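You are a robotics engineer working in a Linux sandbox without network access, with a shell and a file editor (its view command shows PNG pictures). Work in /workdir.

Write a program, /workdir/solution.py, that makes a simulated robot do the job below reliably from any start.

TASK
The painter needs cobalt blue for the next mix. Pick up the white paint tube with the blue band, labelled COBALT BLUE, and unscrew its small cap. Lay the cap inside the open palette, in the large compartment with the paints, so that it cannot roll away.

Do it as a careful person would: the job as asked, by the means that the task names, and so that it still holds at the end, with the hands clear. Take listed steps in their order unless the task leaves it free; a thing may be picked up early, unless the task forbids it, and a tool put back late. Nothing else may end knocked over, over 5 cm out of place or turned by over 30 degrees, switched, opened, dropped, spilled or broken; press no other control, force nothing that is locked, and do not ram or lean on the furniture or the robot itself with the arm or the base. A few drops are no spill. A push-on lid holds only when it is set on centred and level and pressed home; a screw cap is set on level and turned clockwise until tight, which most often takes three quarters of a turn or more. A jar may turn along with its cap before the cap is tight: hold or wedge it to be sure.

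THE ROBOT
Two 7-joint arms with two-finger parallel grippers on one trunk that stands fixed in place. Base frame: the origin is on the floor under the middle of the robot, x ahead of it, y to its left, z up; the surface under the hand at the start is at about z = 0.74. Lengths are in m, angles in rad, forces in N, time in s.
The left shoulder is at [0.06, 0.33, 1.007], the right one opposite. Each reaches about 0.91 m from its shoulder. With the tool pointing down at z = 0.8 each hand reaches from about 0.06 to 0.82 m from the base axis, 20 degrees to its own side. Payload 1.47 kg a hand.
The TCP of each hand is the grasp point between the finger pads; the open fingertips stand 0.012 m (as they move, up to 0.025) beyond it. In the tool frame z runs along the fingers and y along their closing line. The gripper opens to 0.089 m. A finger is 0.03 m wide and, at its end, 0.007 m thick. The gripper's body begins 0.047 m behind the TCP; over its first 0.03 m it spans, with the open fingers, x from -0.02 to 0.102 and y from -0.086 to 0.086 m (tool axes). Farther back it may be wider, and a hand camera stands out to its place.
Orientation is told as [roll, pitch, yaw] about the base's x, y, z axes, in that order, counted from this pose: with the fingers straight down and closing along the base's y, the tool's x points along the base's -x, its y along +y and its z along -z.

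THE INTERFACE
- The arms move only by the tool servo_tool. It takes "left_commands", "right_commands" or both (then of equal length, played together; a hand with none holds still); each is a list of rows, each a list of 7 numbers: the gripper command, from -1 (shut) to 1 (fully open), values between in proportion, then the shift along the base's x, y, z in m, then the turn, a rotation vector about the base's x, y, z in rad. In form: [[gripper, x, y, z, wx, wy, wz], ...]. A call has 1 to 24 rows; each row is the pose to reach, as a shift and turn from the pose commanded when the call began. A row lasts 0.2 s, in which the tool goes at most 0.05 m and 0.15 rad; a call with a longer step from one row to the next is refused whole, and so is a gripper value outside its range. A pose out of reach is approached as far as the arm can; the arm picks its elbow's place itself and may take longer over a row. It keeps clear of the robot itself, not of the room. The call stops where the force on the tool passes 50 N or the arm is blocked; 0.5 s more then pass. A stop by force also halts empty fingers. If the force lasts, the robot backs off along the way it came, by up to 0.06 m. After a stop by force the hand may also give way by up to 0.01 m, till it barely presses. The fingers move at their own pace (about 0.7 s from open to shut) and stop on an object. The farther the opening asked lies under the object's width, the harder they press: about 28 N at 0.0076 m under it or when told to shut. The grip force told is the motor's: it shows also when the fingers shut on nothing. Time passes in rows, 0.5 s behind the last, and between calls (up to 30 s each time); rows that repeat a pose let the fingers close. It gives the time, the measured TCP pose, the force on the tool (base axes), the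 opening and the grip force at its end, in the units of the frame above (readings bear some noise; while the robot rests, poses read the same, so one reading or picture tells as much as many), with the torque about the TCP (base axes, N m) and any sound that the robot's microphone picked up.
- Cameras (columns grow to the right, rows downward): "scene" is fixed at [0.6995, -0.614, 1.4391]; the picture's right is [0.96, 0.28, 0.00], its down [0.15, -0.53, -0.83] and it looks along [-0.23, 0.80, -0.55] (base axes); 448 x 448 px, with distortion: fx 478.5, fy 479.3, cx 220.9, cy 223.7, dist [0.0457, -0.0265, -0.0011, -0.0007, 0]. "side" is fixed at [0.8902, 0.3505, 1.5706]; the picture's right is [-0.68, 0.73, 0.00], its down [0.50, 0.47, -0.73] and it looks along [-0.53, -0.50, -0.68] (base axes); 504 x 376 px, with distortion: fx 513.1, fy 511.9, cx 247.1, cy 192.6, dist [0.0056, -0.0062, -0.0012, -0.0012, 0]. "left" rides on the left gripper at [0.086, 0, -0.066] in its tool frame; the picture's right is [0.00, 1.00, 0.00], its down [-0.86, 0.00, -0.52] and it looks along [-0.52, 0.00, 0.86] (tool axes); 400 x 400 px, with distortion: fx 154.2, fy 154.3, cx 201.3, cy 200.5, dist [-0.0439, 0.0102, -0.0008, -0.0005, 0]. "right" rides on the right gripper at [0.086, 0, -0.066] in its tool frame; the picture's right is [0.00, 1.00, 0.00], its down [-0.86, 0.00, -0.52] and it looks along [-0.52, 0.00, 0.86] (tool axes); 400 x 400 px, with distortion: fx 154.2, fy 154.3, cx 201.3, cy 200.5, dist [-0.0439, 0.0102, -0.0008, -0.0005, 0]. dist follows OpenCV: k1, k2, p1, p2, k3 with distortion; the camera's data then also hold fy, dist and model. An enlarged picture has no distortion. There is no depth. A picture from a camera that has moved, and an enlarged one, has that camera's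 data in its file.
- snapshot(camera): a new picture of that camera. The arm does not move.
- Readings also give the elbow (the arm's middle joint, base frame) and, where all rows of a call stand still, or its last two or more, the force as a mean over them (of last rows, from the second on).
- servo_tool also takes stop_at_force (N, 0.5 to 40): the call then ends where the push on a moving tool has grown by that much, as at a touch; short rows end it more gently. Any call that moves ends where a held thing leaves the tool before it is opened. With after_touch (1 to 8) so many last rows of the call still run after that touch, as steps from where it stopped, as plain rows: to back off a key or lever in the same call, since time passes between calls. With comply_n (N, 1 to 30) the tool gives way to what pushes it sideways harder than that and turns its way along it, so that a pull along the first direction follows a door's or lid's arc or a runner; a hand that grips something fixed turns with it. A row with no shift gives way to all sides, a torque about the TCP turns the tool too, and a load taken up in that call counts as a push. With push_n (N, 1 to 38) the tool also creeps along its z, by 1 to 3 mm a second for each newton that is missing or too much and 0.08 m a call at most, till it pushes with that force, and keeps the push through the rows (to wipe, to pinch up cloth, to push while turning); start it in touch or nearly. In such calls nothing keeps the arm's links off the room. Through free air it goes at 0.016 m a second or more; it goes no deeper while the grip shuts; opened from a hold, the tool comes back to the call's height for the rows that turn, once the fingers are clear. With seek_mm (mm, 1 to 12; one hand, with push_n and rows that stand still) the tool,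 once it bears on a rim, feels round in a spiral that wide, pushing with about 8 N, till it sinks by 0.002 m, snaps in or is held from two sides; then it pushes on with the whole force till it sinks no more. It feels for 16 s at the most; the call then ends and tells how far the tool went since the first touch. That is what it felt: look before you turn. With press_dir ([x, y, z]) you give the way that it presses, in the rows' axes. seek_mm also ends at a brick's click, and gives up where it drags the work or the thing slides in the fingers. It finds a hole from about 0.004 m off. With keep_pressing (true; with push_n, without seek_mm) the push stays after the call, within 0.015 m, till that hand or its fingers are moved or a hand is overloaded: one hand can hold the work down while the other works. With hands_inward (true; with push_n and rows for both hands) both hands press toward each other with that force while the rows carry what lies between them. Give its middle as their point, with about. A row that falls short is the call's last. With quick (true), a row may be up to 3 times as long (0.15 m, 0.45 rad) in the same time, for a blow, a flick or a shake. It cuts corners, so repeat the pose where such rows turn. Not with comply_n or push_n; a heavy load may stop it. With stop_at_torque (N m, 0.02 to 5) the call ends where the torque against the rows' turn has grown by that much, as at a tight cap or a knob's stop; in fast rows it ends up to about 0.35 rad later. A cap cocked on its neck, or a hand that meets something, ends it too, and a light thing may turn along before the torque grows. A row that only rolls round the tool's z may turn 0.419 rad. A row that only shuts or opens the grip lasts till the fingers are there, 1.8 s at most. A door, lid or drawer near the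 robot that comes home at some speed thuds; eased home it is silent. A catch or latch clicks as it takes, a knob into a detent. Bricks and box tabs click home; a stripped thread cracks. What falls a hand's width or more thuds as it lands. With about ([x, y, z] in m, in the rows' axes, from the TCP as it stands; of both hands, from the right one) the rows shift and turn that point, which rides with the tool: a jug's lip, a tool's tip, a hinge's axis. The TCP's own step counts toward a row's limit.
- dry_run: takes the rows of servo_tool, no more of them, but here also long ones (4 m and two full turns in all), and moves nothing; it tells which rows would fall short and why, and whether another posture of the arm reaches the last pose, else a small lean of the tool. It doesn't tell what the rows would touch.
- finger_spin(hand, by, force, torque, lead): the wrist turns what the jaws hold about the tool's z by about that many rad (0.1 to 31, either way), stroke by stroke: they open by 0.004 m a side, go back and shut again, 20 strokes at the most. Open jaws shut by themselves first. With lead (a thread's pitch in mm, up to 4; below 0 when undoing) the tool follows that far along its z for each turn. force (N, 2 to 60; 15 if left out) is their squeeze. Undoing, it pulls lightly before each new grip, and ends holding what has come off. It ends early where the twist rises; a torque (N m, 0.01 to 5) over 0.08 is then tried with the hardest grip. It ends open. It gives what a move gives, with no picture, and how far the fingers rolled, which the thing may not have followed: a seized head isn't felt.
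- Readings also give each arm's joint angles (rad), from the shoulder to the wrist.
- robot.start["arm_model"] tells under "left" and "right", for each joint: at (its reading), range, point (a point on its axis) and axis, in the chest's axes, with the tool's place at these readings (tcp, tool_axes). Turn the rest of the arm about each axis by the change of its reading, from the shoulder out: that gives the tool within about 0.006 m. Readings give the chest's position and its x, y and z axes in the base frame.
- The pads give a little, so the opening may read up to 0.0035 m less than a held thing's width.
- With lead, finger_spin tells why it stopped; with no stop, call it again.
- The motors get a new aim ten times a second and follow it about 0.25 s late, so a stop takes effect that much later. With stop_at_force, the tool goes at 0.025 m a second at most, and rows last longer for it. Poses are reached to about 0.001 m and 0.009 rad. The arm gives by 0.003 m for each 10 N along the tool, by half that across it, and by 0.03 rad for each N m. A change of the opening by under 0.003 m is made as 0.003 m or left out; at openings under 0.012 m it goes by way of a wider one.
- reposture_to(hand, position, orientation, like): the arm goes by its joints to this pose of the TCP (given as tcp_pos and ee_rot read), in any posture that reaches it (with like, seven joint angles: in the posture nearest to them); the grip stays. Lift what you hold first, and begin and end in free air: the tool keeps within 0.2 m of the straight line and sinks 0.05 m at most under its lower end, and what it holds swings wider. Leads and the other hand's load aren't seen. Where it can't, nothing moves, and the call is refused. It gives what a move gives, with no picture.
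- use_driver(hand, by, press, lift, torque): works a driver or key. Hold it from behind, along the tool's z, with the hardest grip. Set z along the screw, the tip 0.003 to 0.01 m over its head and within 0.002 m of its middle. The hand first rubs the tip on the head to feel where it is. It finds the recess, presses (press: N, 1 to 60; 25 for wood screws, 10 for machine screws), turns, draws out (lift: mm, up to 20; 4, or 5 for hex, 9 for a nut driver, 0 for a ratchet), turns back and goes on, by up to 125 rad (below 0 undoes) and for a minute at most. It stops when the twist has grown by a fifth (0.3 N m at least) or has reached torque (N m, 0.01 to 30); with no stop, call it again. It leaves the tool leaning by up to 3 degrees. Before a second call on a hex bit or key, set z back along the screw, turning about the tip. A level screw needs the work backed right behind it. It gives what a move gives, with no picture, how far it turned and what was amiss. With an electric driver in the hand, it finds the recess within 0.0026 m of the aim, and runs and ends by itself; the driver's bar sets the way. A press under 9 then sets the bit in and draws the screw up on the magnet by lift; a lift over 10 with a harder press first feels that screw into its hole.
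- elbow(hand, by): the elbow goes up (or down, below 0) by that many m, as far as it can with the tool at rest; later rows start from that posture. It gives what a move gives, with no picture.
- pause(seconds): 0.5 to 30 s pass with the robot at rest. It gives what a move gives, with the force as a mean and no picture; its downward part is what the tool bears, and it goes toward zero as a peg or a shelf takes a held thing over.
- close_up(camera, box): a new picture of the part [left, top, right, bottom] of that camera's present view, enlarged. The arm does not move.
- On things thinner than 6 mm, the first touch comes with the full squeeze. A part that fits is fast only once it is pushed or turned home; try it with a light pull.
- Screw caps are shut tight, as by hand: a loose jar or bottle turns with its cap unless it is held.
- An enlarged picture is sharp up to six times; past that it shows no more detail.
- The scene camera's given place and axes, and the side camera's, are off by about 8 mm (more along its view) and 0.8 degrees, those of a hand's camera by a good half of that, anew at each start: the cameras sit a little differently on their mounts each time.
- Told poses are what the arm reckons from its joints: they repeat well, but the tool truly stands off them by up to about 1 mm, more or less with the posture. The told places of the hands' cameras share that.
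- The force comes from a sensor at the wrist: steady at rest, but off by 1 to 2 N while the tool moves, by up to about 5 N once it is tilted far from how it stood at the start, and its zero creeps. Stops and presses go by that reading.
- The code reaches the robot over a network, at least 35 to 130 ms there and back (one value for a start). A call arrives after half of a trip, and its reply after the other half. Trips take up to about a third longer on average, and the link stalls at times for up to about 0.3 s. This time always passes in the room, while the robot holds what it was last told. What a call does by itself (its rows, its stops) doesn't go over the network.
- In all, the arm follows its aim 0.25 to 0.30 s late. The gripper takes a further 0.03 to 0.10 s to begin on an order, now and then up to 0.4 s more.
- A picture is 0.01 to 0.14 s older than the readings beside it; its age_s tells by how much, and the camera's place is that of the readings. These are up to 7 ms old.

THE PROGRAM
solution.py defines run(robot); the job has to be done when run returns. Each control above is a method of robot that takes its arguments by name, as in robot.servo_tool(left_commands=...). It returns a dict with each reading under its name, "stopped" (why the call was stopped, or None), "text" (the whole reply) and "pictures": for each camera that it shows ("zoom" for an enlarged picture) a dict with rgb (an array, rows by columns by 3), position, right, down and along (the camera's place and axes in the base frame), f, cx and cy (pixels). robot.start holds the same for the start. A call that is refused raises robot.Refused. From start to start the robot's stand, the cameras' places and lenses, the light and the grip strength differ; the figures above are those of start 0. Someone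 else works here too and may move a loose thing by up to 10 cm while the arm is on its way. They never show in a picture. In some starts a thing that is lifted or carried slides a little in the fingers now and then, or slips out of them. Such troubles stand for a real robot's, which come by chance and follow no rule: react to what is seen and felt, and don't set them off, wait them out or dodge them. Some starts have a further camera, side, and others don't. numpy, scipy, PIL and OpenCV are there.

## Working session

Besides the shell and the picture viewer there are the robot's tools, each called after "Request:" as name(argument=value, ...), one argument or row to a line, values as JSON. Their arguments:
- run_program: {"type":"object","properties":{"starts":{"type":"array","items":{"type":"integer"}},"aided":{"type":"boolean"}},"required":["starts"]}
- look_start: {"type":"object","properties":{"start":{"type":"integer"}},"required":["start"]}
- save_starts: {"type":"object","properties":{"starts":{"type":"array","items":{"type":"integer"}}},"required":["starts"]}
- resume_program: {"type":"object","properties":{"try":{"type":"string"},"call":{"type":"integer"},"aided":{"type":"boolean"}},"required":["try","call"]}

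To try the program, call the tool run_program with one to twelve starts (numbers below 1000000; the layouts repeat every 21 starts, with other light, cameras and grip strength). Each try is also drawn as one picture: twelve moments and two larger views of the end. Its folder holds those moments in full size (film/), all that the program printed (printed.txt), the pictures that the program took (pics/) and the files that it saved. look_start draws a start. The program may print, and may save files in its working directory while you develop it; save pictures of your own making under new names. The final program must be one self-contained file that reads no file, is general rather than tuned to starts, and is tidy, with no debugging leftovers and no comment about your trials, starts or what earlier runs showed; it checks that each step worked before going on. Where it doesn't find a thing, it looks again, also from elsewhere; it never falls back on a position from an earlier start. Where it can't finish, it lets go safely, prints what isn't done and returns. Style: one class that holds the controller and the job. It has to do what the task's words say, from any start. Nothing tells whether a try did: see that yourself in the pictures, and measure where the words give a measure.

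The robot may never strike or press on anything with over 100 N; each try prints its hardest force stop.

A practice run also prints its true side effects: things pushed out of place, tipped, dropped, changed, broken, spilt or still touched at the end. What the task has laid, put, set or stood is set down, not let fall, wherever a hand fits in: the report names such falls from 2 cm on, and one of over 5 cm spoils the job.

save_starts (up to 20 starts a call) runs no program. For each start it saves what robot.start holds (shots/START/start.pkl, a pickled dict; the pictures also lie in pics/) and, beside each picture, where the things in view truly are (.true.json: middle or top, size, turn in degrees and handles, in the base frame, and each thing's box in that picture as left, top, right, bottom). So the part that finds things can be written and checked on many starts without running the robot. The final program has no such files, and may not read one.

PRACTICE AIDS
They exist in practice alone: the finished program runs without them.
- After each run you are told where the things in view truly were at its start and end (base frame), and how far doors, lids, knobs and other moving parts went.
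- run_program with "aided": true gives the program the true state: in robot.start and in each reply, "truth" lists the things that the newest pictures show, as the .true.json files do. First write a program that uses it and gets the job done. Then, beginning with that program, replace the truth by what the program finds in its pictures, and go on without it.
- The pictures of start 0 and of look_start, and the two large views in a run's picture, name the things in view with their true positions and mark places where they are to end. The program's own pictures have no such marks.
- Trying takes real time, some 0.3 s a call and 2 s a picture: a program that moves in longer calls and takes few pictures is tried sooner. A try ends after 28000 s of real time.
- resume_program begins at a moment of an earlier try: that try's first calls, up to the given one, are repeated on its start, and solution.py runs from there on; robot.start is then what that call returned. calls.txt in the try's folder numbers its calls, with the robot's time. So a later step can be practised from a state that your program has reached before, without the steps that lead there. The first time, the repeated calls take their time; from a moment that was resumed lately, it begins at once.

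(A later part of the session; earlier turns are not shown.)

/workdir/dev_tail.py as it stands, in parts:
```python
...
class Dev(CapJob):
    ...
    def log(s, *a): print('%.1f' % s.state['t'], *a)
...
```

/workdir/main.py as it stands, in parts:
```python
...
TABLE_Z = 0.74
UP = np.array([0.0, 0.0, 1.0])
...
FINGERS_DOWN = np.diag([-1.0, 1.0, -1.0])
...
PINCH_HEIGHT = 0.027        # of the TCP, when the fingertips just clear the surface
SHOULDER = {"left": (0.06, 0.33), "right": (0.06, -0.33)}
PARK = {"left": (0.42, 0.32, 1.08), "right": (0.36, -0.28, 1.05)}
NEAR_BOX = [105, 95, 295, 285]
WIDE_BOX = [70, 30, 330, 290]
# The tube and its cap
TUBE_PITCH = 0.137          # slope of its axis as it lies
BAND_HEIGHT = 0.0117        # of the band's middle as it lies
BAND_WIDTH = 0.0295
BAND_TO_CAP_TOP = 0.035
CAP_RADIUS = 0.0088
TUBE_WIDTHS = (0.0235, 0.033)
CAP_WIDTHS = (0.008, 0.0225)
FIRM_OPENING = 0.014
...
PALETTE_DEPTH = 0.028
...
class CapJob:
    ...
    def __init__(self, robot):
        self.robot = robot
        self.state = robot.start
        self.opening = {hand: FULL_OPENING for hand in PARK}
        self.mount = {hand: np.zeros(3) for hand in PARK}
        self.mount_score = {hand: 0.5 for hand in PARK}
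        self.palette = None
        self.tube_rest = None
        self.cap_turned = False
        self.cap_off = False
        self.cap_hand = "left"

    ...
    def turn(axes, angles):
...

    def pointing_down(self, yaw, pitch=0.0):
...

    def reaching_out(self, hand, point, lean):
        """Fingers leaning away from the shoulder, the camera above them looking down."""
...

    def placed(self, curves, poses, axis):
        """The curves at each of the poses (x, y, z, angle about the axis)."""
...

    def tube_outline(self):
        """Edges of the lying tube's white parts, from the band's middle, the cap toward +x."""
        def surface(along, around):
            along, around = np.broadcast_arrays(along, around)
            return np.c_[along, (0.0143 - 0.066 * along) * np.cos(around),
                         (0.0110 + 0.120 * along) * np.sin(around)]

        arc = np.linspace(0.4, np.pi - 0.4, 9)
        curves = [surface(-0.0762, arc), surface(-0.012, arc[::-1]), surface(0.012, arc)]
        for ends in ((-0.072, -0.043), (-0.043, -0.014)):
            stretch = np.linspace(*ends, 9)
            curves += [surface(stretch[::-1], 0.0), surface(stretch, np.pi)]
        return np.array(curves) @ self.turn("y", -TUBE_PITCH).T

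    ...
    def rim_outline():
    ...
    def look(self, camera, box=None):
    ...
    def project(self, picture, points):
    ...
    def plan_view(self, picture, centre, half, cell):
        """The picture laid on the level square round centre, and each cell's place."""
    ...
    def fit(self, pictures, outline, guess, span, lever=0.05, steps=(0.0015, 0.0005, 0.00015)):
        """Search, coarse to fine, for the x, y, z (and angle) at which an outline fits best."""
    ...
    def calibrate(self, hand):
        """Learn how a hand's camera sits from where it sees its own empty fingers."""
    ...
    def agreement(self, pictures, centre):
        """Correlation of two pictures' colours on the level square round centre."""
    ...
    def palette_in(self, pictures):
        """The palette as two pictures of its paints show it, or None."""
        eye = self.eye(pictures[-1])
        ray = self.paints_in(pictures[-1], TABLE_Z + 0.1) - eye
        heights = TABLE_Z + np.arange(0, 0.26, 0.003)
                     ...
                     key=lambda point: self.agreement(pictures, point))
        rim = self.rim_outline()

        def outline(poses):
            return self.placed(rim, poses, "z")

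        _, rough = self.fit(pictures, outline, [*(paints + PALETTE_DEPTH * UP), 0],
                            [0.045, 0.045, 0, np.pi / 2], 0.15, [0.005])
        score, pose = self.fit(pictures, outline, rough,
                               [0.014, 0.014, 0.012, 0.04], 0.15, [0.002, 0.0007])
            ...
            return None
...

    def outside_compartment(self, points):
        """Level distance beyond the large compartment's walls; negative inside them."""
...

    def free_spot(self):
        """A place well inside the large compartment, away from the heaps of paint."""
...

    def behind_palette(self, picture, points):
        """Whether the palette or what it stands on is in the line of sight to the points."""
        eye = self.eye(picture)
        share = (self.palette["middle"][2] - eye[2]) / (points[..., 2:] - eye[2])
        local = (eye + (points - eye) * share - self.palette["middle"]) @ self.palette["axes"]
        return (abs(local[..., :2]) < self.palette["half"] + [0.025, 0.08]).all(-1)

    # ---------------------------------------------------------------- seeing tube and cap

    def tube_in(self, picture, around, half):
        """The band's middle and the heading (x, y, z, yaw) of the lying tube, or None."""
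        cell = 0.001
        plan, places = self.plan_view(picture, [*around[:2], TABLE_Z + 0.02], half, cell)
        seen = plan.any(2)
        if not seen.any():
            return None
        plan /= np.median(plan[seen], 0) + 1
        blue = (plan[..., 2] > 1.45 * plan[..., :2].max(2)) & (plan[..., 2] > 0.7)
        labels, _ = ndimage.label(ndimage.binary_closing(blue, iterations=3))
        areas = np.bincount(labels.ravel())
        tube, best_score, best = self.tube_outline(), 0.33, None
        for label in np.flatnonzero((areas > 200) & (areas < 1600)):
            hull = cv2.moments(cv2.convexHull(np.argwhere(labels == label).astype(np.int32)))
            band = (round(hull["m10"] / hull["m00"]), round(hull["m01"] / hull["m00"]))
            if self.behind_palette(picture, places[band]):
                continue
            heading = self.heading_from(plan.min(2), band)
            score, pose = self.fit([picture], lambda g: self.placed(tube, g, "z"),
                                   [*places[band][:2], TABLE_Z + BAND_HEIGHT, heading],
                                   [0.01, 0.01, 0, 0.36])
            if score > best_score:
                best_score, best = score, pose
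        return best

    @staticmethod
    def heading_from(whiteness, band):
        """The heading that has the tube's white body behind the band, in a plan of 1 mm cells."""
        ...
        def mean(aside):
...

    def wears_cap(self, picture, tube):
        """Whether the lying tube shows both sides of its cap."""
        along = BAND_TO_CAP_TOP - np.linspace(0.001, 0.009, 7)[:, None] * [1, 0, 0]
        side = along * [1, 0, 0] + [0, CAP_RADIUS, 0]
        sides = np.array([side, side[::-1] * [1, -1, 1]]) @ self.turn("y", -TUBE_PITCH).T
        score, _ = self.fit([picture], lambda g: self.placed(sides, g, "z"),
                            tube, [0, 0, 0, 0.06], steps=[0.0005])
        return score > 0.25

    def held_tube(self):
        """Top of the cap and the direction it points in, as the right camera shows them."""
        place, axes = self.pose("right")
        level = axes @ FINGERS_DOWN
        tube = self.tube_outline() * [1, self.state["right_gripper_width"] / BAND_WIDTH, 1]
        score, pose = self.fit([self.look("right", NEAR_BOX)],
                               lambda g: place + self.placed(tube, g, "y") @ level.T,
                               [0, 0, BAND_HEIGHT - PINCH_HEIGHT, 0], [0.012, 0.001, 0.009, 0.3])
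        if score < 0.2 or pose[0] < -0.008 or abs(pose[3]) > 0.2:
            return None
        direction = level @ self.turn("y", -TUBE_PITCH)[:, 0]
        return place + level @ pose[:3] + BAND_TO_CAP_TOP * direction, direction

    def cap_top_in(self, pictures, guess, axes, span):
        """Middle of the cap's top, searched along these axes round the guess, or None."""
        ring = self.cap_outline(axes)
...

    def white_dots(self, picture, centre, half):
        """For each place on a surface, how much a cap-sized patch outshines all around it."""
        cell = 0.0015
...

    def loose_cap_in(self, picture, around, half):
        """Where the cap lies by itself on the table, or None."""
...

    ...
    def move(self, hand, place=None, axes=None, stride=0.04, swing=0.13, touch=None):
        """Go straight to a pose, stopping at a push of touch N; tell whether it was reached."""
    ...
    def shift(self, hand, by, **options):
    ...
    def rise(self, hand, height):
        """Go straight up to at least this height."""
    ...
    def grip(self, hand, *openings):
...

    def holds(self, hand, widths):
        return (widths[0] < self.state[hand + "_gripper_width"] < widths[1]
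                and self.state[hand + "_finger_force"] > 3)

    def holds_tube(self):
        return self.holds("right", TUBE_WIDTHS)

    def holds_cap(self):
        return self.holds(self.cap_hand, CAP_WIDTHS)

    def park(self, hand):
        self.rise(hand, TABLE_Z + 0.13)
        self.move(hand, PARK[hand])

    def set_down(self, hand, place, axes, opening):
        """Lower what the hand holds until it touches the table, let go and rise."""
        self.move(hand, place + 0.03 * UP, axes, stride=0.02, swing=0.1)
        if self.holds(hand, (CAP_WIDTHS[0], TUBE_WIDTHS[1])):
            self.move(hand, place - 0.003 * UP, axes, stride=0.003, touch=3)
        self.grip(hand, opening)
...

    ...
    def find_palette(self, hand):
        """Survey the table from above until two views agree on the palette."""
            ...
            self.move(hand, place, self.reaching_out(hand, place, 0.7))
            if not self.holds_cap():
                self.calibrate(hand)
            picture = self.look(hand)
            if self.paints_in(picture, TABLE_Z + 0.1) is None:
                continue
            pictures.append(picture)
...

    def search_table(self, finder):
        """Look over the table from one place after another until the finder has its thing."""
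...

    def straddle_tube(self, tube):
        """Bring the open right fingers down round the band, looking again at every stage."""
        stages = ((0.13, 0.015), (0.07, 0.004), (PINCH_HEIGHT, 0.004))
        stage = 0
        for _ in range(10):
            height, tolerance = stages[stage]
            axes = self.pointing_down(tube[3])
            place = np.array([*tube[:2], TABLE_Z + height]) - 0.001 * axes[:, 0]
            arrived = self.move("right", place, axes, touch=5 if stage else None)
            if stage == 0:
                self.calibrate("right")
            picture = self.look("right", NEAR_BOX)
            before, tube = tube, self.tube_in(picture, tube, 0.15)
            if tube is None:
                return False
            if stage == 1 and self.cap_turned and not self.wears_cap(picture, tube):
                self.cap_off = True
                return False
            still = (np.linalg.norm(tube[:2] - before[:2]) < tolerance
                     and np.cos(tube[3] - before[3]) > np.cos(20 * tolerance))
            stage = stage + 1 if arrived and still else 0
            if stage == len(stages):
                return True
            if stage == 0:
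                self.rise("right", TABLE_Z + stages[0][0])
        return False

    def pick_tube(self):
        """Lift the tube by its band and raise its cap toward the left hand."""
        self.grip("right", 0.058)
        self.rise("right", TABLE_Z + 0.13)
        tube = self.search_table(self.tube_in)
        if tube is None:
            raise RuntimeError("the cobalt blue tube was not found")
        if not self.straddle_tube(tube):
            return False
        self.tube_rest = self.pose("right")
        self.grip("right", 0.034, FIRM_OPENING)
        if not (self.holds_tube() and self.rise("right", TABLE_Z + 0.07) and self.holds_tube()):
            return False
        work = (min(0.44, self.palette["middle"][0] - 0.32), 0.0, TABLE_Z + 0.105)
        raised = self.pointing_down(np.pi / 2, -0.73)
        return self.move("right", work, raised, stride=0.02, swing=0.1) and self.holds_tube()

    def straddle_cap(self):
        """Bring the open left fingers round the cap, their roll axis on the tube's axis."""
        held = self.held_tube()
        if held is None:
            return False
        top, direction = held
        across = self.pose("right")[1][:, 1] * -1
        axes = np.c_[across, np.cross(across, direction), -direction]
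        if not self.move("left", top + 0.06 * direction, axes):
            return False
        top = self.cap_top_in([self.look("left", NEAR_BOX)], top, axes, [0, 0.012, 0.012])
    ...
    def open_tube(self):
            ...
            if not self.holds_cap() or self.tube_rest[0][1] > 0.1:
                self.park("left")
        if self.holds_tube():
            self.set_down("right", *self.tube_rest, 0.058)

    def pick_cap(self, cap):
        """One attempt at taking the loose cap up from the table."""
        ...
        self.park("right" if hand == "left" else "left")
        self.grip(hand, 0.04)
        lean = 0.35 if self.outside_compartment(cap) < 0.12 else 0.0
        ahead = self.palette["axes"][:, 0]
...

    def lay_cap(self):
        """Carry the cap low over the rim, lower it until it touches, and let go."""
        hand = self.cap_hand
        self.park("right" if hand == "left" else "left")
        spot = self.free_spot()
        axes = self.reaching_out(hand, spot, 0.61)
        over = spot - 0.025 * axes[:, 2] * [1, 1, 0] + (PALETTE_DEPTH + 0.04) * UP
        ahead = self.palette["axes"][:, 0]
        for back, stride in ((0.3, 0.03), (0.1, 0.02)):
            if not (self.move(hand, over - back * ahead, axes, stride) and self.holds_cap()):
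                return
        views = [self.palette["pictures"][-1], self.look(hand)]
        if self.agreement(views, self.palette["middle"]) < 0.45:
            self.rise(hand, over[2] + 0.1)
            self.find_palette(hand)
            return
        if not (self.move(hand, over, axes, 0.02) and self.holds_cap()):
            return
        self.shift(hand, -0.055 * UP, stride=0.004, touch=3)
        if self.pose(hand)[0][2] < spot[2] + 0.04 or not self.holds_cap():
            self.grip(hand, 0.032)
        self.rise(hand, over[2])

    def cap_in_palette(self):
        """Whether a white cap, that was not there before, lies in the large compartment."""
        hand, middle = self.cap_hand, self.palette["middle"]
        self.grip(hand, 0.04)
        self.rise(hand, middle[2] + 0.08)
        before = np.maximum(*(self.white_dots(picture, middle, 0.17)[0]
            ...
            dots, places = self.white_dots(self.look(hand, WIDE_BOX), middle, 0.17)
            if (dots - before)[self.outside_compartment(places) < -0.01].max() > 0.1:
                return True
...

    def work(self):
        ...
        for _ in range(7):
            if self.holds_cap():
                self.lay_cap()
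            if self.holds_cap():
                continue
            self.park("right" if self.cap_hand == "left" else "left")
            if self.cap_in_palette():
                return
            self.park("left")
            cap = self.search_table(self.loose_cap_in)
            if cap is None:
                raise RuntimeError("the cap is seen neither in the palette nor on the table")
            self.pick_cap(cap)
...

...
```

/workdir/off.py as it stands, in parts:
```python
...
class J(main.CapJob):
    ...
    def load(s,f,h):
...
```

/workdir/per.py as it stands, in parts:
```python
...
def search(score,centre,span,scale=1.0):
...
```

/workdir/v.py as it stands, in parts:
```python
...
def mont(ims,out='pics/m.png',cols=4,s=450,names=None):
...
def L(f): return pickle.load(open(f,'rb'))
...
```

```bash
cd /workdir; cp main.py main_v1.py; python3 - <<'E'
import re
s=open('main.py').read()
def rep(a,b):
    global s
    assert s.count(a)==1,(s.count(a),a)
    s=s.replace(a,b)
def method(name,new):
    global s
    m=re.search(r'(    @staticmethod\n)?    def '+name+r'\(.*?\n(?=\n    (def |@|# ---)|\n\ndef )',s,re.S)
    s=s[:m.start()]+new.lstrip('\n')+s[m.end():]
rep('PARK = {"left": (0.42, 0.32, 1.08), "right": (0.36, -0.28, 1.05)}','PARK = {"left": (0.38, 0.36, 1.08), "right": (0.36, -0.32, 1.05)}')
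rep('''TUBE_PITCH = 0.137          # slope of its axis as it lies
BAND_HEIGHT = 0.0117        # of the band's middle as it lies
''','''TUBE_SLOPE = {"flat": 0.137, "on edge": -0.066}
BAND_HEIGHT = {"flat": 0.0117, "on edge": 0.0143}
''')
rep('TUBE_WIDTHS = (0.0235, 0.033)','TUBE_WIDTHS = (0.02, 0.033)')
method('tube_outline','''
    def tube_surface(self, lie, along, around):
        """Points on the lying tube, counted from the band's middle, its cap toward +x."""
        along, around = np.broadcast_arrays(along, around)
        radii = 0.0143 - 0.066 * along, 0.0110 + 0.120 * along
        wide, high = radii if lie == "flat" else radii[::-1]
        points = np.stack([along, wide * np.cos(around), high * np.sin(around)], -1)
        return points @ self.turn("y", -TUBE_SLOPE[lie]).T

    def tube_outline(self, lie):
        """Where the tube's white meets its crimp, its band and the background."""
        arc = np.linspace(0.4, np.pi - 0.4, 9)
        edges = [(-0.0762, arc), (-0.012, arc[::-1]), (0.012, arc)]
        for ends in ((-0.072, -0.043), (-0.043, -0.014)):
            stretch = np.linspace(*ends, 9)
            edges += [(stretch[::-1], 0.0), (stretch, np.pi)]
        return np.array([self.tube_surface(lie, *edge) for edge in edges])
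''')
method('free_spot','''
    def free_spot(self, hand):
        """A place in reach, well inside the large compartment, away from the heaps of paint."""
        cell, middle = 0.002, self.palette["middle"]
        plan, places = self.plan_view(self.palette["pictures"][-1], middle, 0.1, cell)
        shade = np.log(plan + 25)
        unusual = ((shade - np.median(shade, (0, 1))) ** 2).sum(2)
        reach = np.linalg.norm(places[..., :2] - SHOULDER[hand], axis=2)
        cost = (ndimage.gaussian_filter(unusual, 0.014 / cell)
                + 100 * np.maximum(reach - 0.858, 0)
                + 150 * np.maximum(self.outside_compartment(places) + 0.078, 0))
        return places.reshape(-1, 3)[cost.argmin()]
''')
method('behind_palette','''
    def behind_palette(self, picture, points):
        """Whether the palette or what it stands on is in the line of sight to the points."""
        eye, middle = self.eye(picture), self.palette["middle"]
        hidden = False
        for height in np.linspace(TABLE_Z, middle[2] + PALETTE_DEPTH, 4):
            passing = eye + (points - eye) * (height - eye[2]) / (points[..., 2:] - eye[2])
            local = (passing - middle) @ self.palette["axes"][:, :2]
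            hidden |= (abs(local) < self.palette["half"] + [0.005, 0.08]).all(-1)
        return hidden
''')
method('tube_in','''
    def tube_in(self, picture, around, half):
        """The band's middle with the tube's heading (x, y, z, yaw), and how the tube lies."""
        best_score, best = 0.35, (None, None)
        plan, places = self.plan_view(picture, [*around[:2], TABLE_Z + 0.02], half, 0.001)
        if not plan.any():
            return best
        plan /= np.median(plan[plan.any(2)], 0) + 1
        blue = (plan[..., 2] > 1.45 * plan[..., :2].max(2)) & (plan[..., 2] > 0.7)
        labels, _ = ndimage.label(ndimage.binary_closing(blue, iterations=3))
        areas = np.bincount(labels.ravel())
        for label in np.flatnonzero((areas > 200) & (areas < 1600)):
            hull = cv2.moments(cv2.convexHull(np.argwhere(labels == label).astype(np.int32)))
            band = (round(hull["m10"] / hull["m00"]), round(hull["m01"] / hull["m00"]))
            if self.behind_palette(picture, places[band]):
                continue
            heading = self.heading_from(plan.min(2), band)
            for lie, height in BAND_HEIGHT.items():
                score, pose = self.fit([picture], self.posed(self.tube_outline(lie)),
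                                       [*places[band][:2], TABLE_Z + height, heading],
                                       [0.01, 0.01, 0, 0.36])
                if score > best_score:
                    best_score, best = score, (pose, lie)
        return best
''')
method('placed','''
    def posed(self, curves, axis="z"):
        """A function that sets the curves at poses given as x, y, z and angle about the axis."""
        def at(poses):
            turns = self.turn(axis, poses[:, 3:]).transpose(0, 2, 1)
            return curves @ turns[:, None] + poses[:, None, None, :3]
        return at
''')
rep('''        rim = self.rim_outline()

        def outline(poses):
            return self.placed(rim, poses, "z")

        _, rough = self.fit(pictures, outline,''','''        rim = self.posed(self.rim_outline())
        _, rough = self.fit(pictures, rim,''')
rep('self.fit(pictures, outline, rough,','self.fit(pictures, rim, rough,')
method('wears_cap','''
    def wears_cap(self, picture, tube):
        """Whether the tube, lying flat, shows both sides of its cap."""
        side = np.linspace([BAND_TO_CAP_TOP - 0.001, CAP_RADIUS, 0],
                           [BAND_TO_CAP_TOP - 0.009, CAP_RADIUS, 0], 7)
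        sides = np.array([side, side[::-1] * [1, -1, 1]]) @ self.turn("y", -TUBE_SLOPE["flat"]).T
        return self.fit([picture], self.posed(sides), tube, [0, 0, 0, 0.06])[0] > 0.2
''')
method('held_tube','''
    def held_tube(self):
        """The cap's top and direction, or None if the tube has slid too far in the right hand."""
        place, axes = self.pose("right")
        level = axes @ FINGERS_DOWN
        squeeze = self.state["right_gripper_width"] / BAND_WIDTH
        tube = self.posed(self.tube_outline("flat") * [1, squeeze, 1], "y")
        score, pose = self.fit([self.look("right", NEAR_BOX)], lambda g: place + tube(g) @ level.T,
                               [0, 0, BAND_HEIGHT["flat"] - PINCH_HEIGHT, 0],
                               [0.012, 0.001, 0.009, 0.3])
        if score < 0.2 or pose[0] < -0.008 or abs(pose[3]) > 0.2:
            return None
        direction = level @ self.turn("y", -TUBE_SLOPE["flat"])[:, 0]
        return place + level @ pose[:3] + BAND_TO_CAP_TOP * direction, direction
''')
method('white_dots','''
    def white_dots(self, picture, centre, half, brightness=np.min):
        """For each place on a surface, by how much a cap-sized white patch outshines all round it.

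        With brightness np.max, strong colours beside the patch count against it too.
        """
        cell = 0.0015
        plan, places = self.plan_view(picture, centre + 0.009 * UP, half, cell)
        radius = np.hypot(*np.mgrid[-14:15, -14:15]) * cell
        disc, ring = radius < CAP_RADIUS, abs(radius - 0.018) < 0.002
        whole = ndimage.minimum_filter(plan.any(2), len(radius), mode="constant")
        grey = np.median(picture["rgb"] / (picture["rgb"].mean(2, keepdims=True) + 1), (0, 1))
        plan /= grey
        patch = cv2.filter2D(plan.min(2), -1, disc / disc.sum())
        beside = cv2.dilate(cv2.GaussianBlur(brightness(plan, 2), (0, 0), 1.3), np.uint8(ring))
        return np.log((patch + 25) / (beside + 25)) * whole, places
''')
method('loose_cap_in','''
    def dots_on_table(self, picture, around, half):
        """The white dots on the open table, with the cobalt tube painted out."""
        tube, lie = self.tube_in(picture, around, half + 0.07)
        if tube is not None:
            self.tube_seen = tube
            body = self.tube_surface(lie, np.array([[-0.084], [0.019]]), np.arange(0, 6.3, 0.3))
            body = np.concatenate([body, body[1:] * [1.6, 0.4, 0.4]])
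            corners = self.project(picture, self.posed(body)(tube[None])).reshape(-1, 2)
            mask = np.zeros(picture["rgb"].shape[:2], np.uint8)
            cv2.fillConvexPoly(mask, cv2.convexHull(np.int32(corners.round())), 1)
            mask = ndimage.binary_dilation(mask, iterations=2)
            picture = dict(picture, rgb=np.where(mask[..., None], np.uint8(40), picture["rgb"]))
        dots, places = self.white_dots(picture, np.array([*around[:2], TABLE_Z]), half, np.max)
        return np.where(self.behind_palette(picture, places), 0, dots), places
''')
rep("        self.tube_rest = None\n","        self.tube_rest = None\n        self.tube_seen = None\n")
method('holds','''
    def holds(self, hand, widths):
        """Whether the fingers press on something this wide; a weak reading is taken again."""
        def filled():
            width = self.state[hand + "_gripper_width"]
            return max(widths[0], self.opening[hand] + 0.001) < width < widths[1]

        if filled() and self.state[hand + "_finger_force"] < 3:
            self.state = self.robot.pause(seconds=0.5)
        return filled() and self.state[hand + "_finger_force"] > 1.5
''')
method('park','''
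    def park(self, hand):
        if np.linalg.norm(self.pose(hand)[0] - PARK[hand]) > 0.01:
            self.rise(hand, TABLE_Z + 0.13)
            self.move(hand, PARK[hand])

    def make_room_for(self, hand):
        self.park("right" if hand == "left" else "left")
''')
method('search_table','''
    def table_views(self):
        """Pictures of the table from one place after another."""
        for hand, y in (("right", 0.02), ("left", 0.05), ("right", -0.17), ("left", 0.25)):
            self.make_room_for(hand)
            self.rise(hand, TABLE_Z + 0.13)
            yaw = np.pi / 2 if hand == "right" else -2.3
            self.move(hand, (0.42, y, TABLE_Z + 0.24), self.pointing_down(yaw, 0.25))
            yield self.look(hand)
        for hand in PARK:
            self.park(hand)
        yield self.look("scene")

    def find_tube(self):
        for picture in self.table_views():
            tube, _ = self.tube_in(picture, (0.5, 0.0), 0.4)
            if tube is not None:
                return tube
        raise RuntimeError("the cobalt blue tube was not found")

    def find_loose_cap(self):
        """The place on the table where two views both show a white dot."""
        earlier = 0
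        for picture in self.table_views():
            dots, places = self.dots_on_table(picture, (0.5, 0.0), 0.42)
            agreed = np.minimum(dots, earlier)
            if agreed.max() > 0.13:
                return places.reshape(-1, 3)[(agreed * dots * (agreed > 0)).argmax()]
            earlier = np.maximum(earlier, ndimage.maximum_filter(dots, 15))
        raise RuntimeError("the cap is seen neither in the palette nor on the table")
''')
method('straddle_tube','''
    def straddle_tube(self, tube):
        """Bring the open right fingers round the band, looking at every stage; tell how it lies."""
        stages = ((0.13, 0.015), (0.07, 0.004), (PINCH_HEIGHT, 0.004))
        stage = 0
        for _ in range(10):
            height, tolerance = stages[stage]
            axes = self.pointing_down(tube[3])
            place = np.array([*tube[:2], TABLE_Z + height]) - 0.001 * axes[:, 0]
            careful = stage > 0 or self.outside_compartment(place) < 0.17
            arrived = self.move("right", place, axes, touch=5 if careful else None)
            if stage == 0:
                self.calibrate("right")
            picture = self.look("right", NEAR_BOX)
            before, (tube, lie) = tube, self.tube_in(picture, tube, 0.15)
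            if tube is None:
                return None
            still = (np.linalg.norm(tube[:2] - before[:2]) < tolerance
                     and np.cos(tube[3] - before[3]) > np.cos(20 * tolerance))
            stage = stage + 1 if arrived and still else 0
            if stage == 0:
                self.rise("right", TABLE_Z + stages[0][0])
            elif stage == 3:
                return lie
            elif stage == 2 and self.cap_turned and lie == "flat":
                self.cap_off = not self.wears_cap(picture, tube)
                if self.cap_off:
                    return None
        return None

    def tip_tube_flat(self):
        """Lean the tube, which stands on its edge between the fingers, so that it lies down."""
        place, axes = self.pose("right")
        self.grip("right", 0.034, 0.022)
        lean = self.turn("x", np.copysign(0.35, axes[0, 1]) * -1)
        self.move("right", place + 0.007 * UP, axes @ lean, swing=0.05, touch=5)
        self.grip("right", 0.036)
''')
method('pick_tube','''
    def pick_tube(self):
        """Lift the tube by its band and raise its cap toward the left hand."""
        self.rise("right", TABLE_Z + 0.05)
        self.grip("right", 0.058)
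        lie = self.straddle_tube(self.find_tube())
        if lie == "on edge":
            self.tip_tube_flat()
        if lie != "flat":
            return False
        self.tube_rest = self.tube_rest or self.pose("right")
        self.grip("right", 0.034, FIRM_OPENING)
        if not (self.holds_tube() and self.rise("right", TABLE_Z + 0.05)):
            return False
        x = min(0.44, self.palette["middle"][0] - 0.32)
        for height, pitch in ((0.05, 0.0), (0.097, -0.73)):
            axes = self.pointing_down(np.pi / 2, pitch)
            if not (self.holds_tube()
                    and self.move("right", (x, 0.01, TABLE_Z + height), axes, 0.02, 0.1)):
                return False
        return self.holds_tube()

    def put_tube_back(self):
        place, axes = self.tube_rest
        self.move("right", place + 0.025 * UP, self.pointing_down(np.pi / 2), 0.02, 0.1)
        self.set_down("right", place, axes, 0.058)
''')
rep('self.move(hand, place + 0.03 * UP, axes, stride=0.02, swing=0.1)\n        if self.holds(hand, (CAP_WIDTHS[0], TUBE_WIDTHS[1])):\n            self.move(hand, place - 0.003 * UP, axes, stride=0.003, touch=3)',
'''for height, stride in ((0.025, 0.02), (-0.003, 0.003)):
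            if self.holds(hand, (CAP_WIDTHS[0], TUBE_WIDTHS[1])):
                self.move(hand, place + height * UP, axes, stride, touch=3)''')
s=s.replace('self.set_down("right", *self.tube_rest, 0.058)','self.put_tube_back()')
method('pick_cap','''
    def approach_to_cap(self, cap):
        """The tool's axes and an offset that keep the fingers off what lies beside the cap."""
        toward = self.palette["axes"][:, 0] * np.sign(self.palette["axes"][0, 0])
        gap = self.outside_compartment(cap) - 0.02
        lean = 0.38 if gap < 0.09 else 0.0
        if self.tube_seen is not None and not lean:
            along = self.turn("z", self.tube_seen[3])[:, 0]
            to_band = (self.tube_seen[:3] - cap) * [1, 1, 0]
            to_tube = to_band + along * np.clip(-to_band @ along, -0.068, 0.014)
            if np.linalg.norm(to_tube) < 0.055:
                toward, gap = to_tube, np.linalg.norm(to_tube) - 0.018
        yaw = np.arctan2(toward[1], toward[0])
        offset = -self.turn("z", yaw)[:, 0] * np.clip(0.019 - gap, 0, 0.008)
        return self.pointing_down(yaw, -lean), offset

    def pick_cap(self, cap):
        """One attempt at taking the loose cap up from the table."""
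        hand = self.cap_hand = "left" if cap[1] > 0 else "right"
        self.make_room_for(hand)
        self.grip(hand, 0.04)
        axes, offset = self.approach_to_cap(cap)
        self.move(hand, cap - 0.24 * axes[:, 2], axes)
        for _ in range(4):
            self.move(hand, cap + offset - 0.06 * axes[:, 2], axes, touch=4)
            dots, places = self.dots_on_table(self.look(hand, WIDE_BOX), cap, 0.07)
            if dots.max() < 0.1:
                break
            before, cap = cap, places.reshape(-1, 3)[dots.argmax()]
            if np.linalg.norm(cap - before) < 0.004:
                self.move(hand, cap + offset - 0.012 * axes[:, 2], axes, stride=0.003, touch=3)
                if self.pose(hand)[0][2] < TABLE_Z + PINCH_HEIGHT + 0.007:
                    self.shift(hand, 0.002 * UP)
                    self.grip(hand, 0.024, 0.0)
                break
        self.shift(hand, -0.05 * axes[:, 2], stride=0.02)
        self.shift(hand, [-0.05 if axes[2, 2] > -0.99 else 0.0, 0.0, 0.03], stride=0.02)
''')
method('lay_cap','''
    def lay_cap(self):
        """Carry the cap low over the rim, lower it until it touches, and let go."""
        hand = self.cap_hand
        self.make_room_for(hand)
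        spot = self.free_spot(hand)
        lean = np.interp(np.linalg.norm(spot[:2] - SHOULDER[hand]), (0.83, 0.89), (0.61, 0.9))
        axes = self.reaching_out(hand, spot, lean)
        over = spot - 0.03 * axes[:, 2] * [1, 1, 0] + (PALETTE_DEPTH + 0.04) * UP
        for back, stride in ((0.29, 0.03), (0.1, 0.02)):
            if not (self.move(hand, over - [back, 0, 0], axes, stride) and self.holds_cap()):
                return
        views = [self.palette["pictures"][-1], self.look(hand)]
        if self.agreement(views, self.palette["middle"]) < 0.45:
            self.rise(hand, over[2] + 0.1)
            self.find_palette(hand)
            return
        self.move(hand, over, axes, 0.02)
        if not self.holds_cap() or self.outside_compartment(self.pose(hand)[0]) > -0.04:
            return
        low = self.pose(hand)[0] - 0.055 * UP
        for touch, height in ((3, 0.037), (5, 0.05)):
            self.move(hand, low, stride=0.004, touch=touch)
            if self.pose(hand)[0][2] < spot[2] + height or not self.holds_cap():
                self.grip(hand, 0.032)
                break
        self.rise(hand, over[2] + 0.015)
''')
rep('''        self.grip(hand, 0.04)
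        self.rise(hand, middle[2] + 0.08)''','''        self.make_room_for(hand)
        self.rise(hand, middle[2] + 0.08)
        self.grip(hand, 0.04)''')
rep('''        self.park("left")
        for _ in range(7):
            if not self.cap_off:''','''        for _ in range(12):
            if not self.cap_off:''')
rep('''            if self.holds_cap():
                continue
            self.park("right" if self.cap_hand == "left" else "left")
            if self.cap_in_palette():
                return
            self.park("left")
            cap = self.search_table(self.loose_cap_in)
            if cap is None:
                raise RuntimeError("the cap is seen neither in the palette nor on the table")
            self.pick_cap(cap)
''','''            if not self.holds_cap():
                if self.cap_in_palette():
                    return
                self.pick_cap(self.find_loose_cap())
''')
rep('''    def holds_tube(self):
        return self.holds("right", TUBE_WIDTHS)''','''    def holds_tube(self):
        return self.cap_hand == "left" and self.holds("right", TUBE_WIDTHS)''')
open('main.py','w').write(s)
d=open('dev_tail.py').read().replace('loose_cap_in','find_loose_cap tip_tube_flat')
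open('dev_tail.py','w').write(d)
E
cat > edit.py <<'E'
import re
class Ed:
    def __init__(s,f='main.py'): s.f=f; s.s=open(f).read()
    def rep(s,a,b):
        assert s.s.count(a)==1,(s.s.count(a),a)
        s.s=s.s.replace(a,b)
    def method(s,name,new):
        m=re.search(r'(    @staticmethod\n)?    def '+name+r'\(.*?\n(?=\n    (def |@|# ---)|\n\ndef )',s.s,re.S)
        s.s=s.s[:m.start()]+new.lstrip('\n')+s.s[m.end():]
    def save(s): open(s.f,'w').write(s.s)
E
cat >> off.py <<'E'
    def load2(s,f):
        h=f[:-4].split('_')[-1]; d=L(f); s.mount=d['mount']
        if h in s.mount: return s.load(f,h)
        s.state=d['st']; s.pic=d['pic']; return s.pic
import glob
def opened(run):
    j=J(); P=[j.load2(f) for f in sorted(glob.glob(run+'/*find_palette*.pkl'))[:2]]; j.palette=j.palette_in(P); return j
E
cat > t6.py <<'E'
from off import *
for run in sorted(glob.glob('runs/01[23]_*')):
    j=opened(run); mid=j.palette['middle']; print(run,'mid',mid,'spot',j.free_spot('left')-mid)
    before=np.maximum(*(j.white_dots(q,mid,0.17)[0] for q in j.palette['pictures'])); before=np.maximum(main.ndimage.maximum_filter(before,9),0)
    for f in sorted(glob.glob(run+'/*cap_in_palette*.pkl'))[:2]:
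        dots,pl=j.white_dots(j.load2(f),mid,0.17); m=j.outside_compartment(pl)<-0.01; d=(dots-before); p=pl[m][d[m].argmax()]
        far=m&(np.linalg.norm(pl-p,axis=2)>0.02)
        print('   palette: before %.2f cap %.2f next %.2f raw next %.2f'%(before[m].max(),d[m].max(),d[far].max(),dots[far].max()),p,j.T.get('tube cap',{}).get('centre'))
    for f in sorted(glob.glob(run+'/*search_table*.pkl'))[:4]+sorted(glob.glob(run+'/*find_pal*.pkl'))[:1]:
        dots,pl=j.dots_on_table(j.load2(f),(0.5,0),0.42); p=pl.reshape(-1,3)[dots.argmax()]; far=np.linalg.norm(pl-p,axis=2)>0.02
        print('   ',f[-28:],'%.2f'%dots.max(),p,'next %.2f'%dots[far].max(),pl[far][dots[far].argmax()])
j=opened('runs/013_start11')
for f in sorted(glob.glob('runs/013_start11/*_s[et][ar]*_right.pkl'))[4:16]:
    j.sc=[]; r=j.tube_in(j.load2(f),(0.43,0),0.15); print(f[-30:],r,[round(float(x[0]),2) for x in j.sc])
E
python3 t6.py
```

```text
runs/012_start1 mid [ 0.7589 -0.0432  0.8993] spot [ 0.026 -0.016  0.   ]
   palette: before 0.14 cap 0.50 next 0.08 raw next 0.17 [ 0.7854 -0.0572  0.9083] [0.786, -0.062, 0.903]
    t1/05_search_table_right.pkl 0.30 [0.272  0.2355 0.749 ] next 0.09 [0.431  0.1245 0.749 ]
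    rt1/02_find_palette_left.pkl 0.14 [0.425 0.102 0.749] next 0.01 [ 0.4985 -0.291   0.749 ]
runs/012_start3 mid [ 0.8058 -0.0966  0.8987] spot [-0.024 -0.012  0.   ]
   palette: before 0.09 cap 0.31 next 0.04 raw next 0.11 [ 0.7828 -0.1091  0.9077] [0.785, -0.11, 0.903]
    t3/05_search_table_right.pkl 0.24 [0.269 0.21  0.749] next 0.03 [ 0.5675 -0.1845  0.749 ]
    rt3/02_find_palette_left.pkl 0.05 [0.5525 0.3585 0.749 ] next 0.01 [ 0.557  -0.1245  0.749 ]
runs/012_start8 mid [ 0.7601 -0.0943  0.8986] spot [ 0.024 -0.012  0.   ]
   palette: before 0.08 cap 0.54 next 0.06 raw next 0.15 [ 0.7836 -0.1068  0.9076] [0.783, -0.108, 0.903]
    t8/05_search_table_right.pkl 0.20 [0.29  0.21  0.749] next 0.07 [0.4385 0.069  0.749 ]
    rt8/02_find_palette_left.pkl 0.04 [0.5465 0.351  0.749 ] next 0.04 [0.5405 0.3765 0.749 ]
runs/013_start10 mid [ 0.7558 -0.047   0.8987] spot [ 0.022 -0.008  0.   ]
   palette: before 0.07 cap 0.03 next 0.02 raw next 0.06 [ 0.7883 -0.0895  0.9077] None
   palette: before 0.07 cap 0.11 next 0.05 raw next 0.11 [0.7088 0.0185 0.9077] None
    10/05_search_table_right.pkl 0.30 [0.245  0.2595 0.749 ] next 0.13 [0.4295 0.123  0.749 ]
    10/10_search_table_right.pkl 0.29 [0.242 0.261 0.749] next 0.09 [0.1775 0.3195 0.749 ]
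    10/22_search_table_right.pkl 0.37 [0.245  0.2595 0.749 ] next 0.17 [0.344  0.0285 0.749 ]
    10/26_search_table_right.pkl 0.28 [0.2975 0.237  0.749 ] next 0.16 [0.344  0.0285 0.749 ]
    t10/02_find_palette_left.pkl 0.20 [0.4235 0.102  0.749 ] next 0.02 [0.2975 0.135  0.749 ]
runs/013_start11 mid [ 0.7598 -0.0948  0.8987] spot [ 0.024 -0.012  0.   ]
    11/05_search_table_right.pkl 0.27 [0.5825 0.366  0.749 ] next 0.21 [0.248 0.234 0.749]
    11/10_search_table_right.pkl 0.27 [0.251 0.237 0.749] next 0.27 [0.5825 0.366  0.749 ]
    11/15_search_table_right.pkl 0.28 [0.581  0.3675 0.749 ] next 0.23 [0.2495 0.2385 0.749 ]
    11/20_search_table_right.pkl 0.20 [0.584 0.366 0.749] next 0.19 [0.251  0.2385 0.749 ]
    t11/02_find_palette_left.pkl 0.12 [0.5315 0.39   0.749 ] next 0.08 [0.5405 0.3645 0.749 ]
runs/013_start12 mid [ 0.7583 -0.047   0.9003] spot [ 0.024 -0.012  0.   ]
   palette: before 0.08 cap 0.43 next 0.04 raw next 0.12 [ 0.7803 -0.058   0.9093] [0.779, -0.056, 0.903]
    12/05_search_table_right.pkl 0.23 [0.2555 0.2625 0.749 ] next 0.09 [0.4295 0.1305 0.749 ]
    t12/02_find_palette_left.pkl 0.19 [0.428  0.1065 0.749 ] next 0.10 [0.542 0.357 0.749]
runs/013_start13 mid [ 0.7567 -0.0955  0.8974] spot [ 0.028 -0.014  0.   ]
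   palette: before 0.12 cap 0.40 next 0.05 raw next 0.12 [ 0.7787 -0.108   0.9064] [0.778, -0.107, 0.903]
    13/05_search_table_right.pkl 0.33 [0.218 0.279 0.749] next 0.14 [0.14  0.348 0.749]
    t13/02_find_palette_left.pkl 0.30 [ 0.4475 -0.039   0.749 ] next 0.02 [ 0.641  -0.1935  0.749 ]
runs/013_start14 mid [ 0.7597 -0.0948  0.8996] spot [ 0.024 -0.012  0.   ]
   palette: before 0.07 cap 0.48 next 0.07 raw next 0.14 [ 0.7832 -0.1073  0.9086] [0.782, -0.108, 0.903]
    14/05_search_table_right.pkl 0.18 [0.2525 0.2235 0.749 ] next 0.03 [ 0.515 -0.186  0.749]
    t14/02_find_palette_left.pkl 0.02 [ 0.5225 -0.18    0.749 ] next 0.01 [0.4685 0.144  0.749 ]
runs/013_start15 mid [ 0.7599 -0.0944  0.8994] spot [ 0.024 -0.014  0.   ]
   palette: before 0.09 cap 0.49 next 0.10 raw next 0.16 [ 0.7849 -0.1084  0.9084] [0.785, -0.113, 0.903]
    15/05_search_table_right.pkl 0.32 [0.215  0.2745 0.749 ] next 0.09 [0.1385 0.342  0.749 ]
    t15/02_find_palette_left.pkl 0.04 [0.4865 0.3375 0.749 ] next 0.01 [ 0.5255 -0.1815  0.749 ]
runs/013_start16 mid [ 0.7556 -0.097   0.9004] spot [ 0.026 -0.012  0.   ]
   palette: before 0.08 cap 0.46 next 0.10 raw next 0.16 [ 0.7806 -0.1095  0.9094] [0.782, -0.112, 0.903]
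    16/05_search_table_right.pkl 0.36 [0.263 0.234 0.749] next 0.05 [0.1175 0.321  0.749 ]
    t16/02_find_palette_left.pkl 0.10 [0.5285 0.3885 0.749 ] next 0.08 [0.5375 0.363  0.749 ]
runs/013_start9 mid [ 0.8101 -0.0965  0.9017] spot [-0.028 -0.012  0.   ]
    t9/05_search_table_right.pkl 0.25 [0.2495 0.252  0.749 ] next 0.03 [ 0.5645 -0.18    0.749 ]
    rt9/02_find_palette_left.pkl 0.01 [ 0.6785 -0.2985  0.749 ] next 0.01 [ 0.5765 -0.183   0.749 ]
rt11/10_search_table_right.pkl (array([ 0.4363, -0.0231,  0.7517,  1.3811]), 'flat') [0.68, 0.44]
t11/12_straddle_tube_right.pkl (array([ 0.4362, -0.0203,  0.7517,  1.3758]), 'flat') [0.67, 0.34]
t11/13_straddle_tube_right.pkl (array([ 0.4364, -0.0201,  0.7517,  1.3745]), 'flat') [0.62, 0.34]
t11/14_straddle_tube_right.pkl (array([ 0.4367, -0.0198,  0.7517,  1.3627]), 'flat') [0.48, 0.3]
rt11/15_search_table_right.pkl (array([ 0.4122, -0.0287,  0.7517,  1.5116]), 'flat') [0.71, 0.45]
t11/17_straddle_tube_right.pkl (array([ 0.4117, -0.0275,  0.7517,  1.5229]), 'flat') [0.68, 0.35]
t11/18_straddle_tube_right.pkl (array([ 0.4119, -0.0273,  0.7517,  1.5186]), 'flat') [0.62, 0.35]
t11/19_straddle_tube_right.pkl (array([ 0.4122, -0.0271,  0.7517,  1.5082]), 'flat') [0.45, 0.32]
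rt11/20_search_table_right.pkl (None, None) []
t11/22_straddle_tube_right.pkl (array([ 0.4125, -0.0178,  0.7543,  1.8746]), 'on edge') [0.35, 0.58]
t11/23_straddle_tube_right.pkl (array([ 0.413 , -0.0171,  0.7543,  1.8736]), 'on edge') [0.33, 0.45]
rt11/24_search_table_right.pkl (None, None) []
```

```bash
cd /workdir; python3 - <<'E'
from edit import *
e=Ed()
e.rep("patch = cv2.filter2D(plan.min(2), -1, disc / disc.sum())",'''filled = cv2.morphologyEx(plan.min(2), cv2.MORPH_CLOSE, np.uint8(disc))
        patch = cv2.filter2D(filled, -1, disc / disc.sum())''')
e.rep("> 1.45 * plan","> 1.3 * plan")
e.rep("< -0.01].max() > 0.1:","< -0.01].max() > 0.2:")
e.rep('''            agreed = np.minimum(dots, earlier)
''','''            for place in self.no_cap_at:
                dots[np.linalg.norm(places - place, axis=2) < 0.02] *= 0.6
            agreed = np.minimum(dots, earlier)
''')
e.rep("        self.tube_seen = None\n","        self.tube_seen = None\n        self.no_cap_at = []\n")
e.rep('''            if dots.max() < 0.1:
''','''            if dots.max() < 0.12:
                self.no_cap_at.append(cap)
''')
e.save()
E
python3 t6.py | grep -vE "find_palette" | cut -c1-130
cat > t7.py <<'E'
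from off import *
from scipy import ndimage
R=[]
for f in sorted(glob.glob('runs/01[23]_*/*_s[et][ar]*t*_right.pkl')):
    j=J(); pic=j.load2(f); t=j.T.get('paint tube')
    if t is None or 'tube cap' not in j.T: continue
    c=np.array(t['centre'])*0.53+0.47*np.array(j.T['tube cap']['centre']); c[2]=0.762
    pl,P=j.plan_view(pic,c,0.15,0.001); pl/=np.median(pl[pl.any(2)],0)+1; q=pl[143:157,143:157].reshape(-1,3)
    R.append((np.median(q[:,2]/q[:,:2].max(1)),np.median(q[:,2])))
print(np.percentile(R,[0,10,50,100],axis=0))
E
python3 t7.py
```

```text
runs/012_start1 mid [ 0.7589 -0.0432  0.8993] spot [ 0.026 -0.016  0.   ]
   palette: before 0.14 cap 0.50 next 0.16 raw next 0.29 [ 0.7854 -0.0572  0.9083] [0.786, -0.062, 0.903]
    t1/05_search_table_right.pkl 0.30 [0.272  0.2355 0.749 ] next 0.13 [0.431 0.123 0.749]
runs/012_start3 mid [ 0.8058 -0.0966  0.8987] spot [-0.024 -0.012  0.   ]
   palette: before 0.18 cap 0.32 next 0.15 raw next 0.26 [ 0.7828 -0.1091  0.9077] [0.785, -0.11, 0.903]
    t3/05_search_table_right.pkl 0.24 [0.269 0.21  0.749] next 0.04 [ 0.5675 -0.1845  0.749 ]
runs/012_start8 mid [ 0.7601 -0.0943  0.8986] spot [ 0.024 -0.012  0.   ]
   palette: before 0.16 cap 0.53 next 0.16 raw next 0.29 [ 0.7836 -0.1068  0.9076] [0.783, -0.108, 0.903]
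    t8/05_search_table_right.pkl 0.20 [0.29  0.21  0.749] next 0.09 [0.4385 0.069  0.749 ]
runs/013_start10 mid [ 0.7558 -0.047   0.8987] spot [ 0.022 -0.008  0.   ]
   palette: before 0.18 cap 0.23 next 0.15 raw next 0.28 [0.6698 0.02   0.9077] None
   palette: before 0.18 cap 0.25 next 0.13 raw next 0.29 [ 0.8153 -0.0775  0.9077] None
    10/05_search_table_right.pkl 0.31 [0.245  0.2595 0.749 ] next 0.15 [0.4295 0.1215 0.749 ]
    10/10_search_table_right.pkl 0.30 [0.242 0.261 0.749] next 0.10 [0.1775 0.3195 0.749 ]
    10/22_search_table_right.pkl 0.37 [0.245  0.2595 0.749 ] next 0.20 [0.344  0.0285 0.749 ]
    10/26_search_table_right.pkl 0.29 [0.2975 0.237  0.749 ] next 0.21 [0.344  0.0285 0.749 ]
runs/013_start11 mid [ 0.7598 -0.0948  0.8987] spot [ 0.024 -0.012  0.   ]
    11/05_search_table_right.pkl 0.27 [0.5825 0.366  0.749 ] next 0.22 [0.248 0.234 0.749]
    11/10_search_table_right.pkl 0.28 [0.251 0.237 0.749] next 0.27 [0.5825 0.366  0.749 ]
    11/15_search_table_right.pkl 0.28 [0.581  0.3675 0.749 ] next 0.24 [0.2495 0.2385 0.749 ]
    11/20_search_table_right.pkl 0.21 [0.584 0.366 0.749] next 0.20 [0.251  0.2385 0.749 ]
runs/013_start12 mid [ 0.7583 -0.047   0.9003] spot [ 0.024 -0.012  0.   ]
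   palette: before 0.16 cap 0.46 next 0.19 raw next 0.28 [ 0.7803 -0.058   0.9093] [0.779, -0.056, 0.903]
    12/05_search_table_right.pkl 0.24 [0.2555 0.2625 0.749 ] next 0.10 [0.4295 0.129  0.749 ]
runs/013_start13 mid [ 0.7567 -0.0955  0.8974] spot [ 0.028 -0.014  0.   ]
   palette: before 0.13 cap 0.42 next 0.13 raw next 0.23 [ 0.7787 -0.1065  0.9064] [0.778, -0.107, 0.903]
    13/05_search_table_right.pkl 0.33 [0.218 0.279 0.749] next 0.15 [0.14  0.348 0.749]
runs/013_start14 mid [ 0.7597 -0.0948  0.8996] spot [ 0.024 -0.012  0.   ]
   palette: before 0.17 cap 0.49 next 0.21 raw next 0.29 [ 0.7832 -0.1073  0.9086] [0.782, -0.108, 0.903]
    14/05_search_table_right.pkl 0.19 [0.2525 0.2235 0.749 ] next 0.04 [ 0.515 -0.186  0.749]
runs/013_start15 mid [ 0.7599 -0.0944  0.8994] spot [ 0.024 -0.014  0.   ]
   palette: before 0.13 cap 0.49 next 0.19 raw next 0.32 [ 0.7849 -0.1084  0.9084] [0.785, -0.113, 0.903]
    15/05_search_table_right.pkl 0.33 [0.215  0.2745 0.749 ] next 0.12 [0.4265 0.075  0.749 ]
runs/013_start16 mid [ 0.7556 -0.097   0.9004] spot [ 0.026 -0.012  0.   ]
   palette: before 0.13 cap 0.47 next 0.18 raw next 0.31 [ 0.7806 -0.1095  0.9094] [0.782, -0.112, 0.903]
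    16/05_search_table_right.pkl 0.37 [0.263 0.234 0.749] next 0.05 [0.1175 0.3225 0.749 ]
runs/013_start9 mid [ 0.8101 -0.0965  0.9017] spot [-0.028 -0.012  0.   ]
    t9/05_search_table_right.pkl 0.26 [0.2495 0.252  0.749 ] next 0.05 [0.479  0.0765 0.749 ]
rt11/10_search_table_right.pkl (array([ 0.4362, -0.0231,  0.7517,  1.382 ]), 'flat') [0.68, 0.44]
t11/12_straddle_tube_right.pkl (array([ 0.4362, -0.0203,  0.7517,  1.3758]), 'flat') [0.67, 0.34]
t11/13_straddle_tube_right.pkl (array([ 0.4364, -0.0201,  0.7517,  1.3745]), 'flat') [0.62, 0.34]
t11/14_straddle_tube_right.pkl (array([ 0.4367, -0.0198,  0.7517,  1.3627]), 'flat') [0.48, 0.3]
rt11/15_search_table_right.pkl (array([ 0.4122, -0.0288,  0.7517,  1.5105]), 'flat') [0.71, 0.45]
t11/17_straddle_tube_right.pkl (array([ 0.4117, -0.0275,  0.7517,  1.5224]), 'flat') [0.68, 0.35]
t11/18_straddle_tube_right.pkl (array([ 0.4119, -0.0273,  0.7517,  1.5186]), 'flat') [0.62, 0.35]
t11/19_straddle_tube_right.pkl (array([ 0.4123, -0.027 ,  0.7517,  1.5066]), 'flat') [0.45, 0.32]
rt11/20_search_table_right.pkl (array([ 0.4134, -0.0178,  0.7543,  1.8462]), 'on edge') [0.39, 0.68]
t11/22_straddle_tube_right.pkl (array([ 0.4125, -0.0178,  0.7543,  1.8746]), 'on edge') [0.35, 0.58]
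t11/23_straddle_tube_right.pkl (array([ 0.413 , -0.0171,  0.7543,  1.8736]), 'on edge') [0.33, 0.45]
rt11/24_search_table_right.pkl (array([ 0.4128, -0.0178,  0.7543,  1.8636]), 'on edge') [0.39, 0.69]
[[1.2043 0.949 ]
 [1.4586 1.2107]
 [2.3138 1.7622]
 [3.0596 2.5376]]
```

```bash
cd /workdir; cat >> t7.py <<'E'
fs=[f for f in sorted(glob.glob('runs/01[23]_*/*_s[et][ar]*t*_right.pkl')) if (lambda j:(j.load2(f),'paint tube' in j.T and 'tube cap' in j.T)[1])(J())]
o=np.argsort([r[0] for r in R])[:6]; print([(fs[i],round(float(R[i][0]),2)) for i in o])
ims=[L(fs[i])['pic']['rgb'] for i in o[:3]]
for n in (22,26): ims.append(L(f'runs/013_start10/{n}_search_table_right.pkl')['pic']['rgb'][140:220,180:260])
ims.append(L('runs/013_start10/22_search_table_right.pkl')['pic']['rgb'][250:350,280:380])
mont(ims,cols=3,s=500)
print(L('runs/013_start10/22_search_table_right.pkl')['pic']['rgb'][184:200,231:247,1])
E
python3 t7.py
```

```text
[[1.2043 0.949 ]
 [1.4586 1.2107]
 [2.3138 1.7622]
 [3.0596 2.5376]]
[('runs/013_start11/28_search_table_right.pkl', 1.2), ('runs/013_start11/24_search_table_right.pkl', 1.21), ('runs/012_start1/05_search_table_right.pkl', 1.23), ('runs/013_start11/33_search_table_right.pkl', 1.23), ('runs/013_start11/20_search_table_right.pkl', 1.24), ('runs/013_start11/05_search_table_right.pkl', 1.34)]
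[[128 128 123 124 123 123 124 127 134 138 141 144 141 145 146 144]
 [123 122 120 118 120 122 123 127 133 133 136 145 143 147 150 146]
 [118 117 116 115 115 118 121 125 131 137 141 144 144 150 152 147]
 [119 115 110 107 116 135 149 160 165 170 163 151 144 144 150 146]
 [122 114 104 108 143 183 206 210 216 219 205 175 150 143 147 144]
 [119 108 107 134 182 213 221 219 226 233 226 194 156 144 149 144]
 [122 115 120 163 205 217 208 202 210 217 225 209 171 148 147 145]
 [128 121 140 189 217 209 192 188 187 191 213 214 181 150 147 145]
 [137 134 151 197 220 212 195 178 168 182 214 220 185 154 149 147]
 [141 142 154 191 222 225 209 173 161 191 218 210 174 154 146 144]
 [143 144 150 178 210 226 216 192 188 201 206 188 161 150 146 145]
 [149 151 151 162 182 202 211 208 205 191 185 168 153 146 145 145]
 [148 153 154 154 162 178 188 187 182 170 162 158 153 152 149 148]
 [153 157 159 157 156 162 167 168 166 164 156 156 154 150 149 149]
 [161 164 163 160 156 156 162 161 165 165 157 154 159 155 151 148]
 [162 165 165 160 157 160 162 157 159 162 163 162 161 162 158 153]]
```

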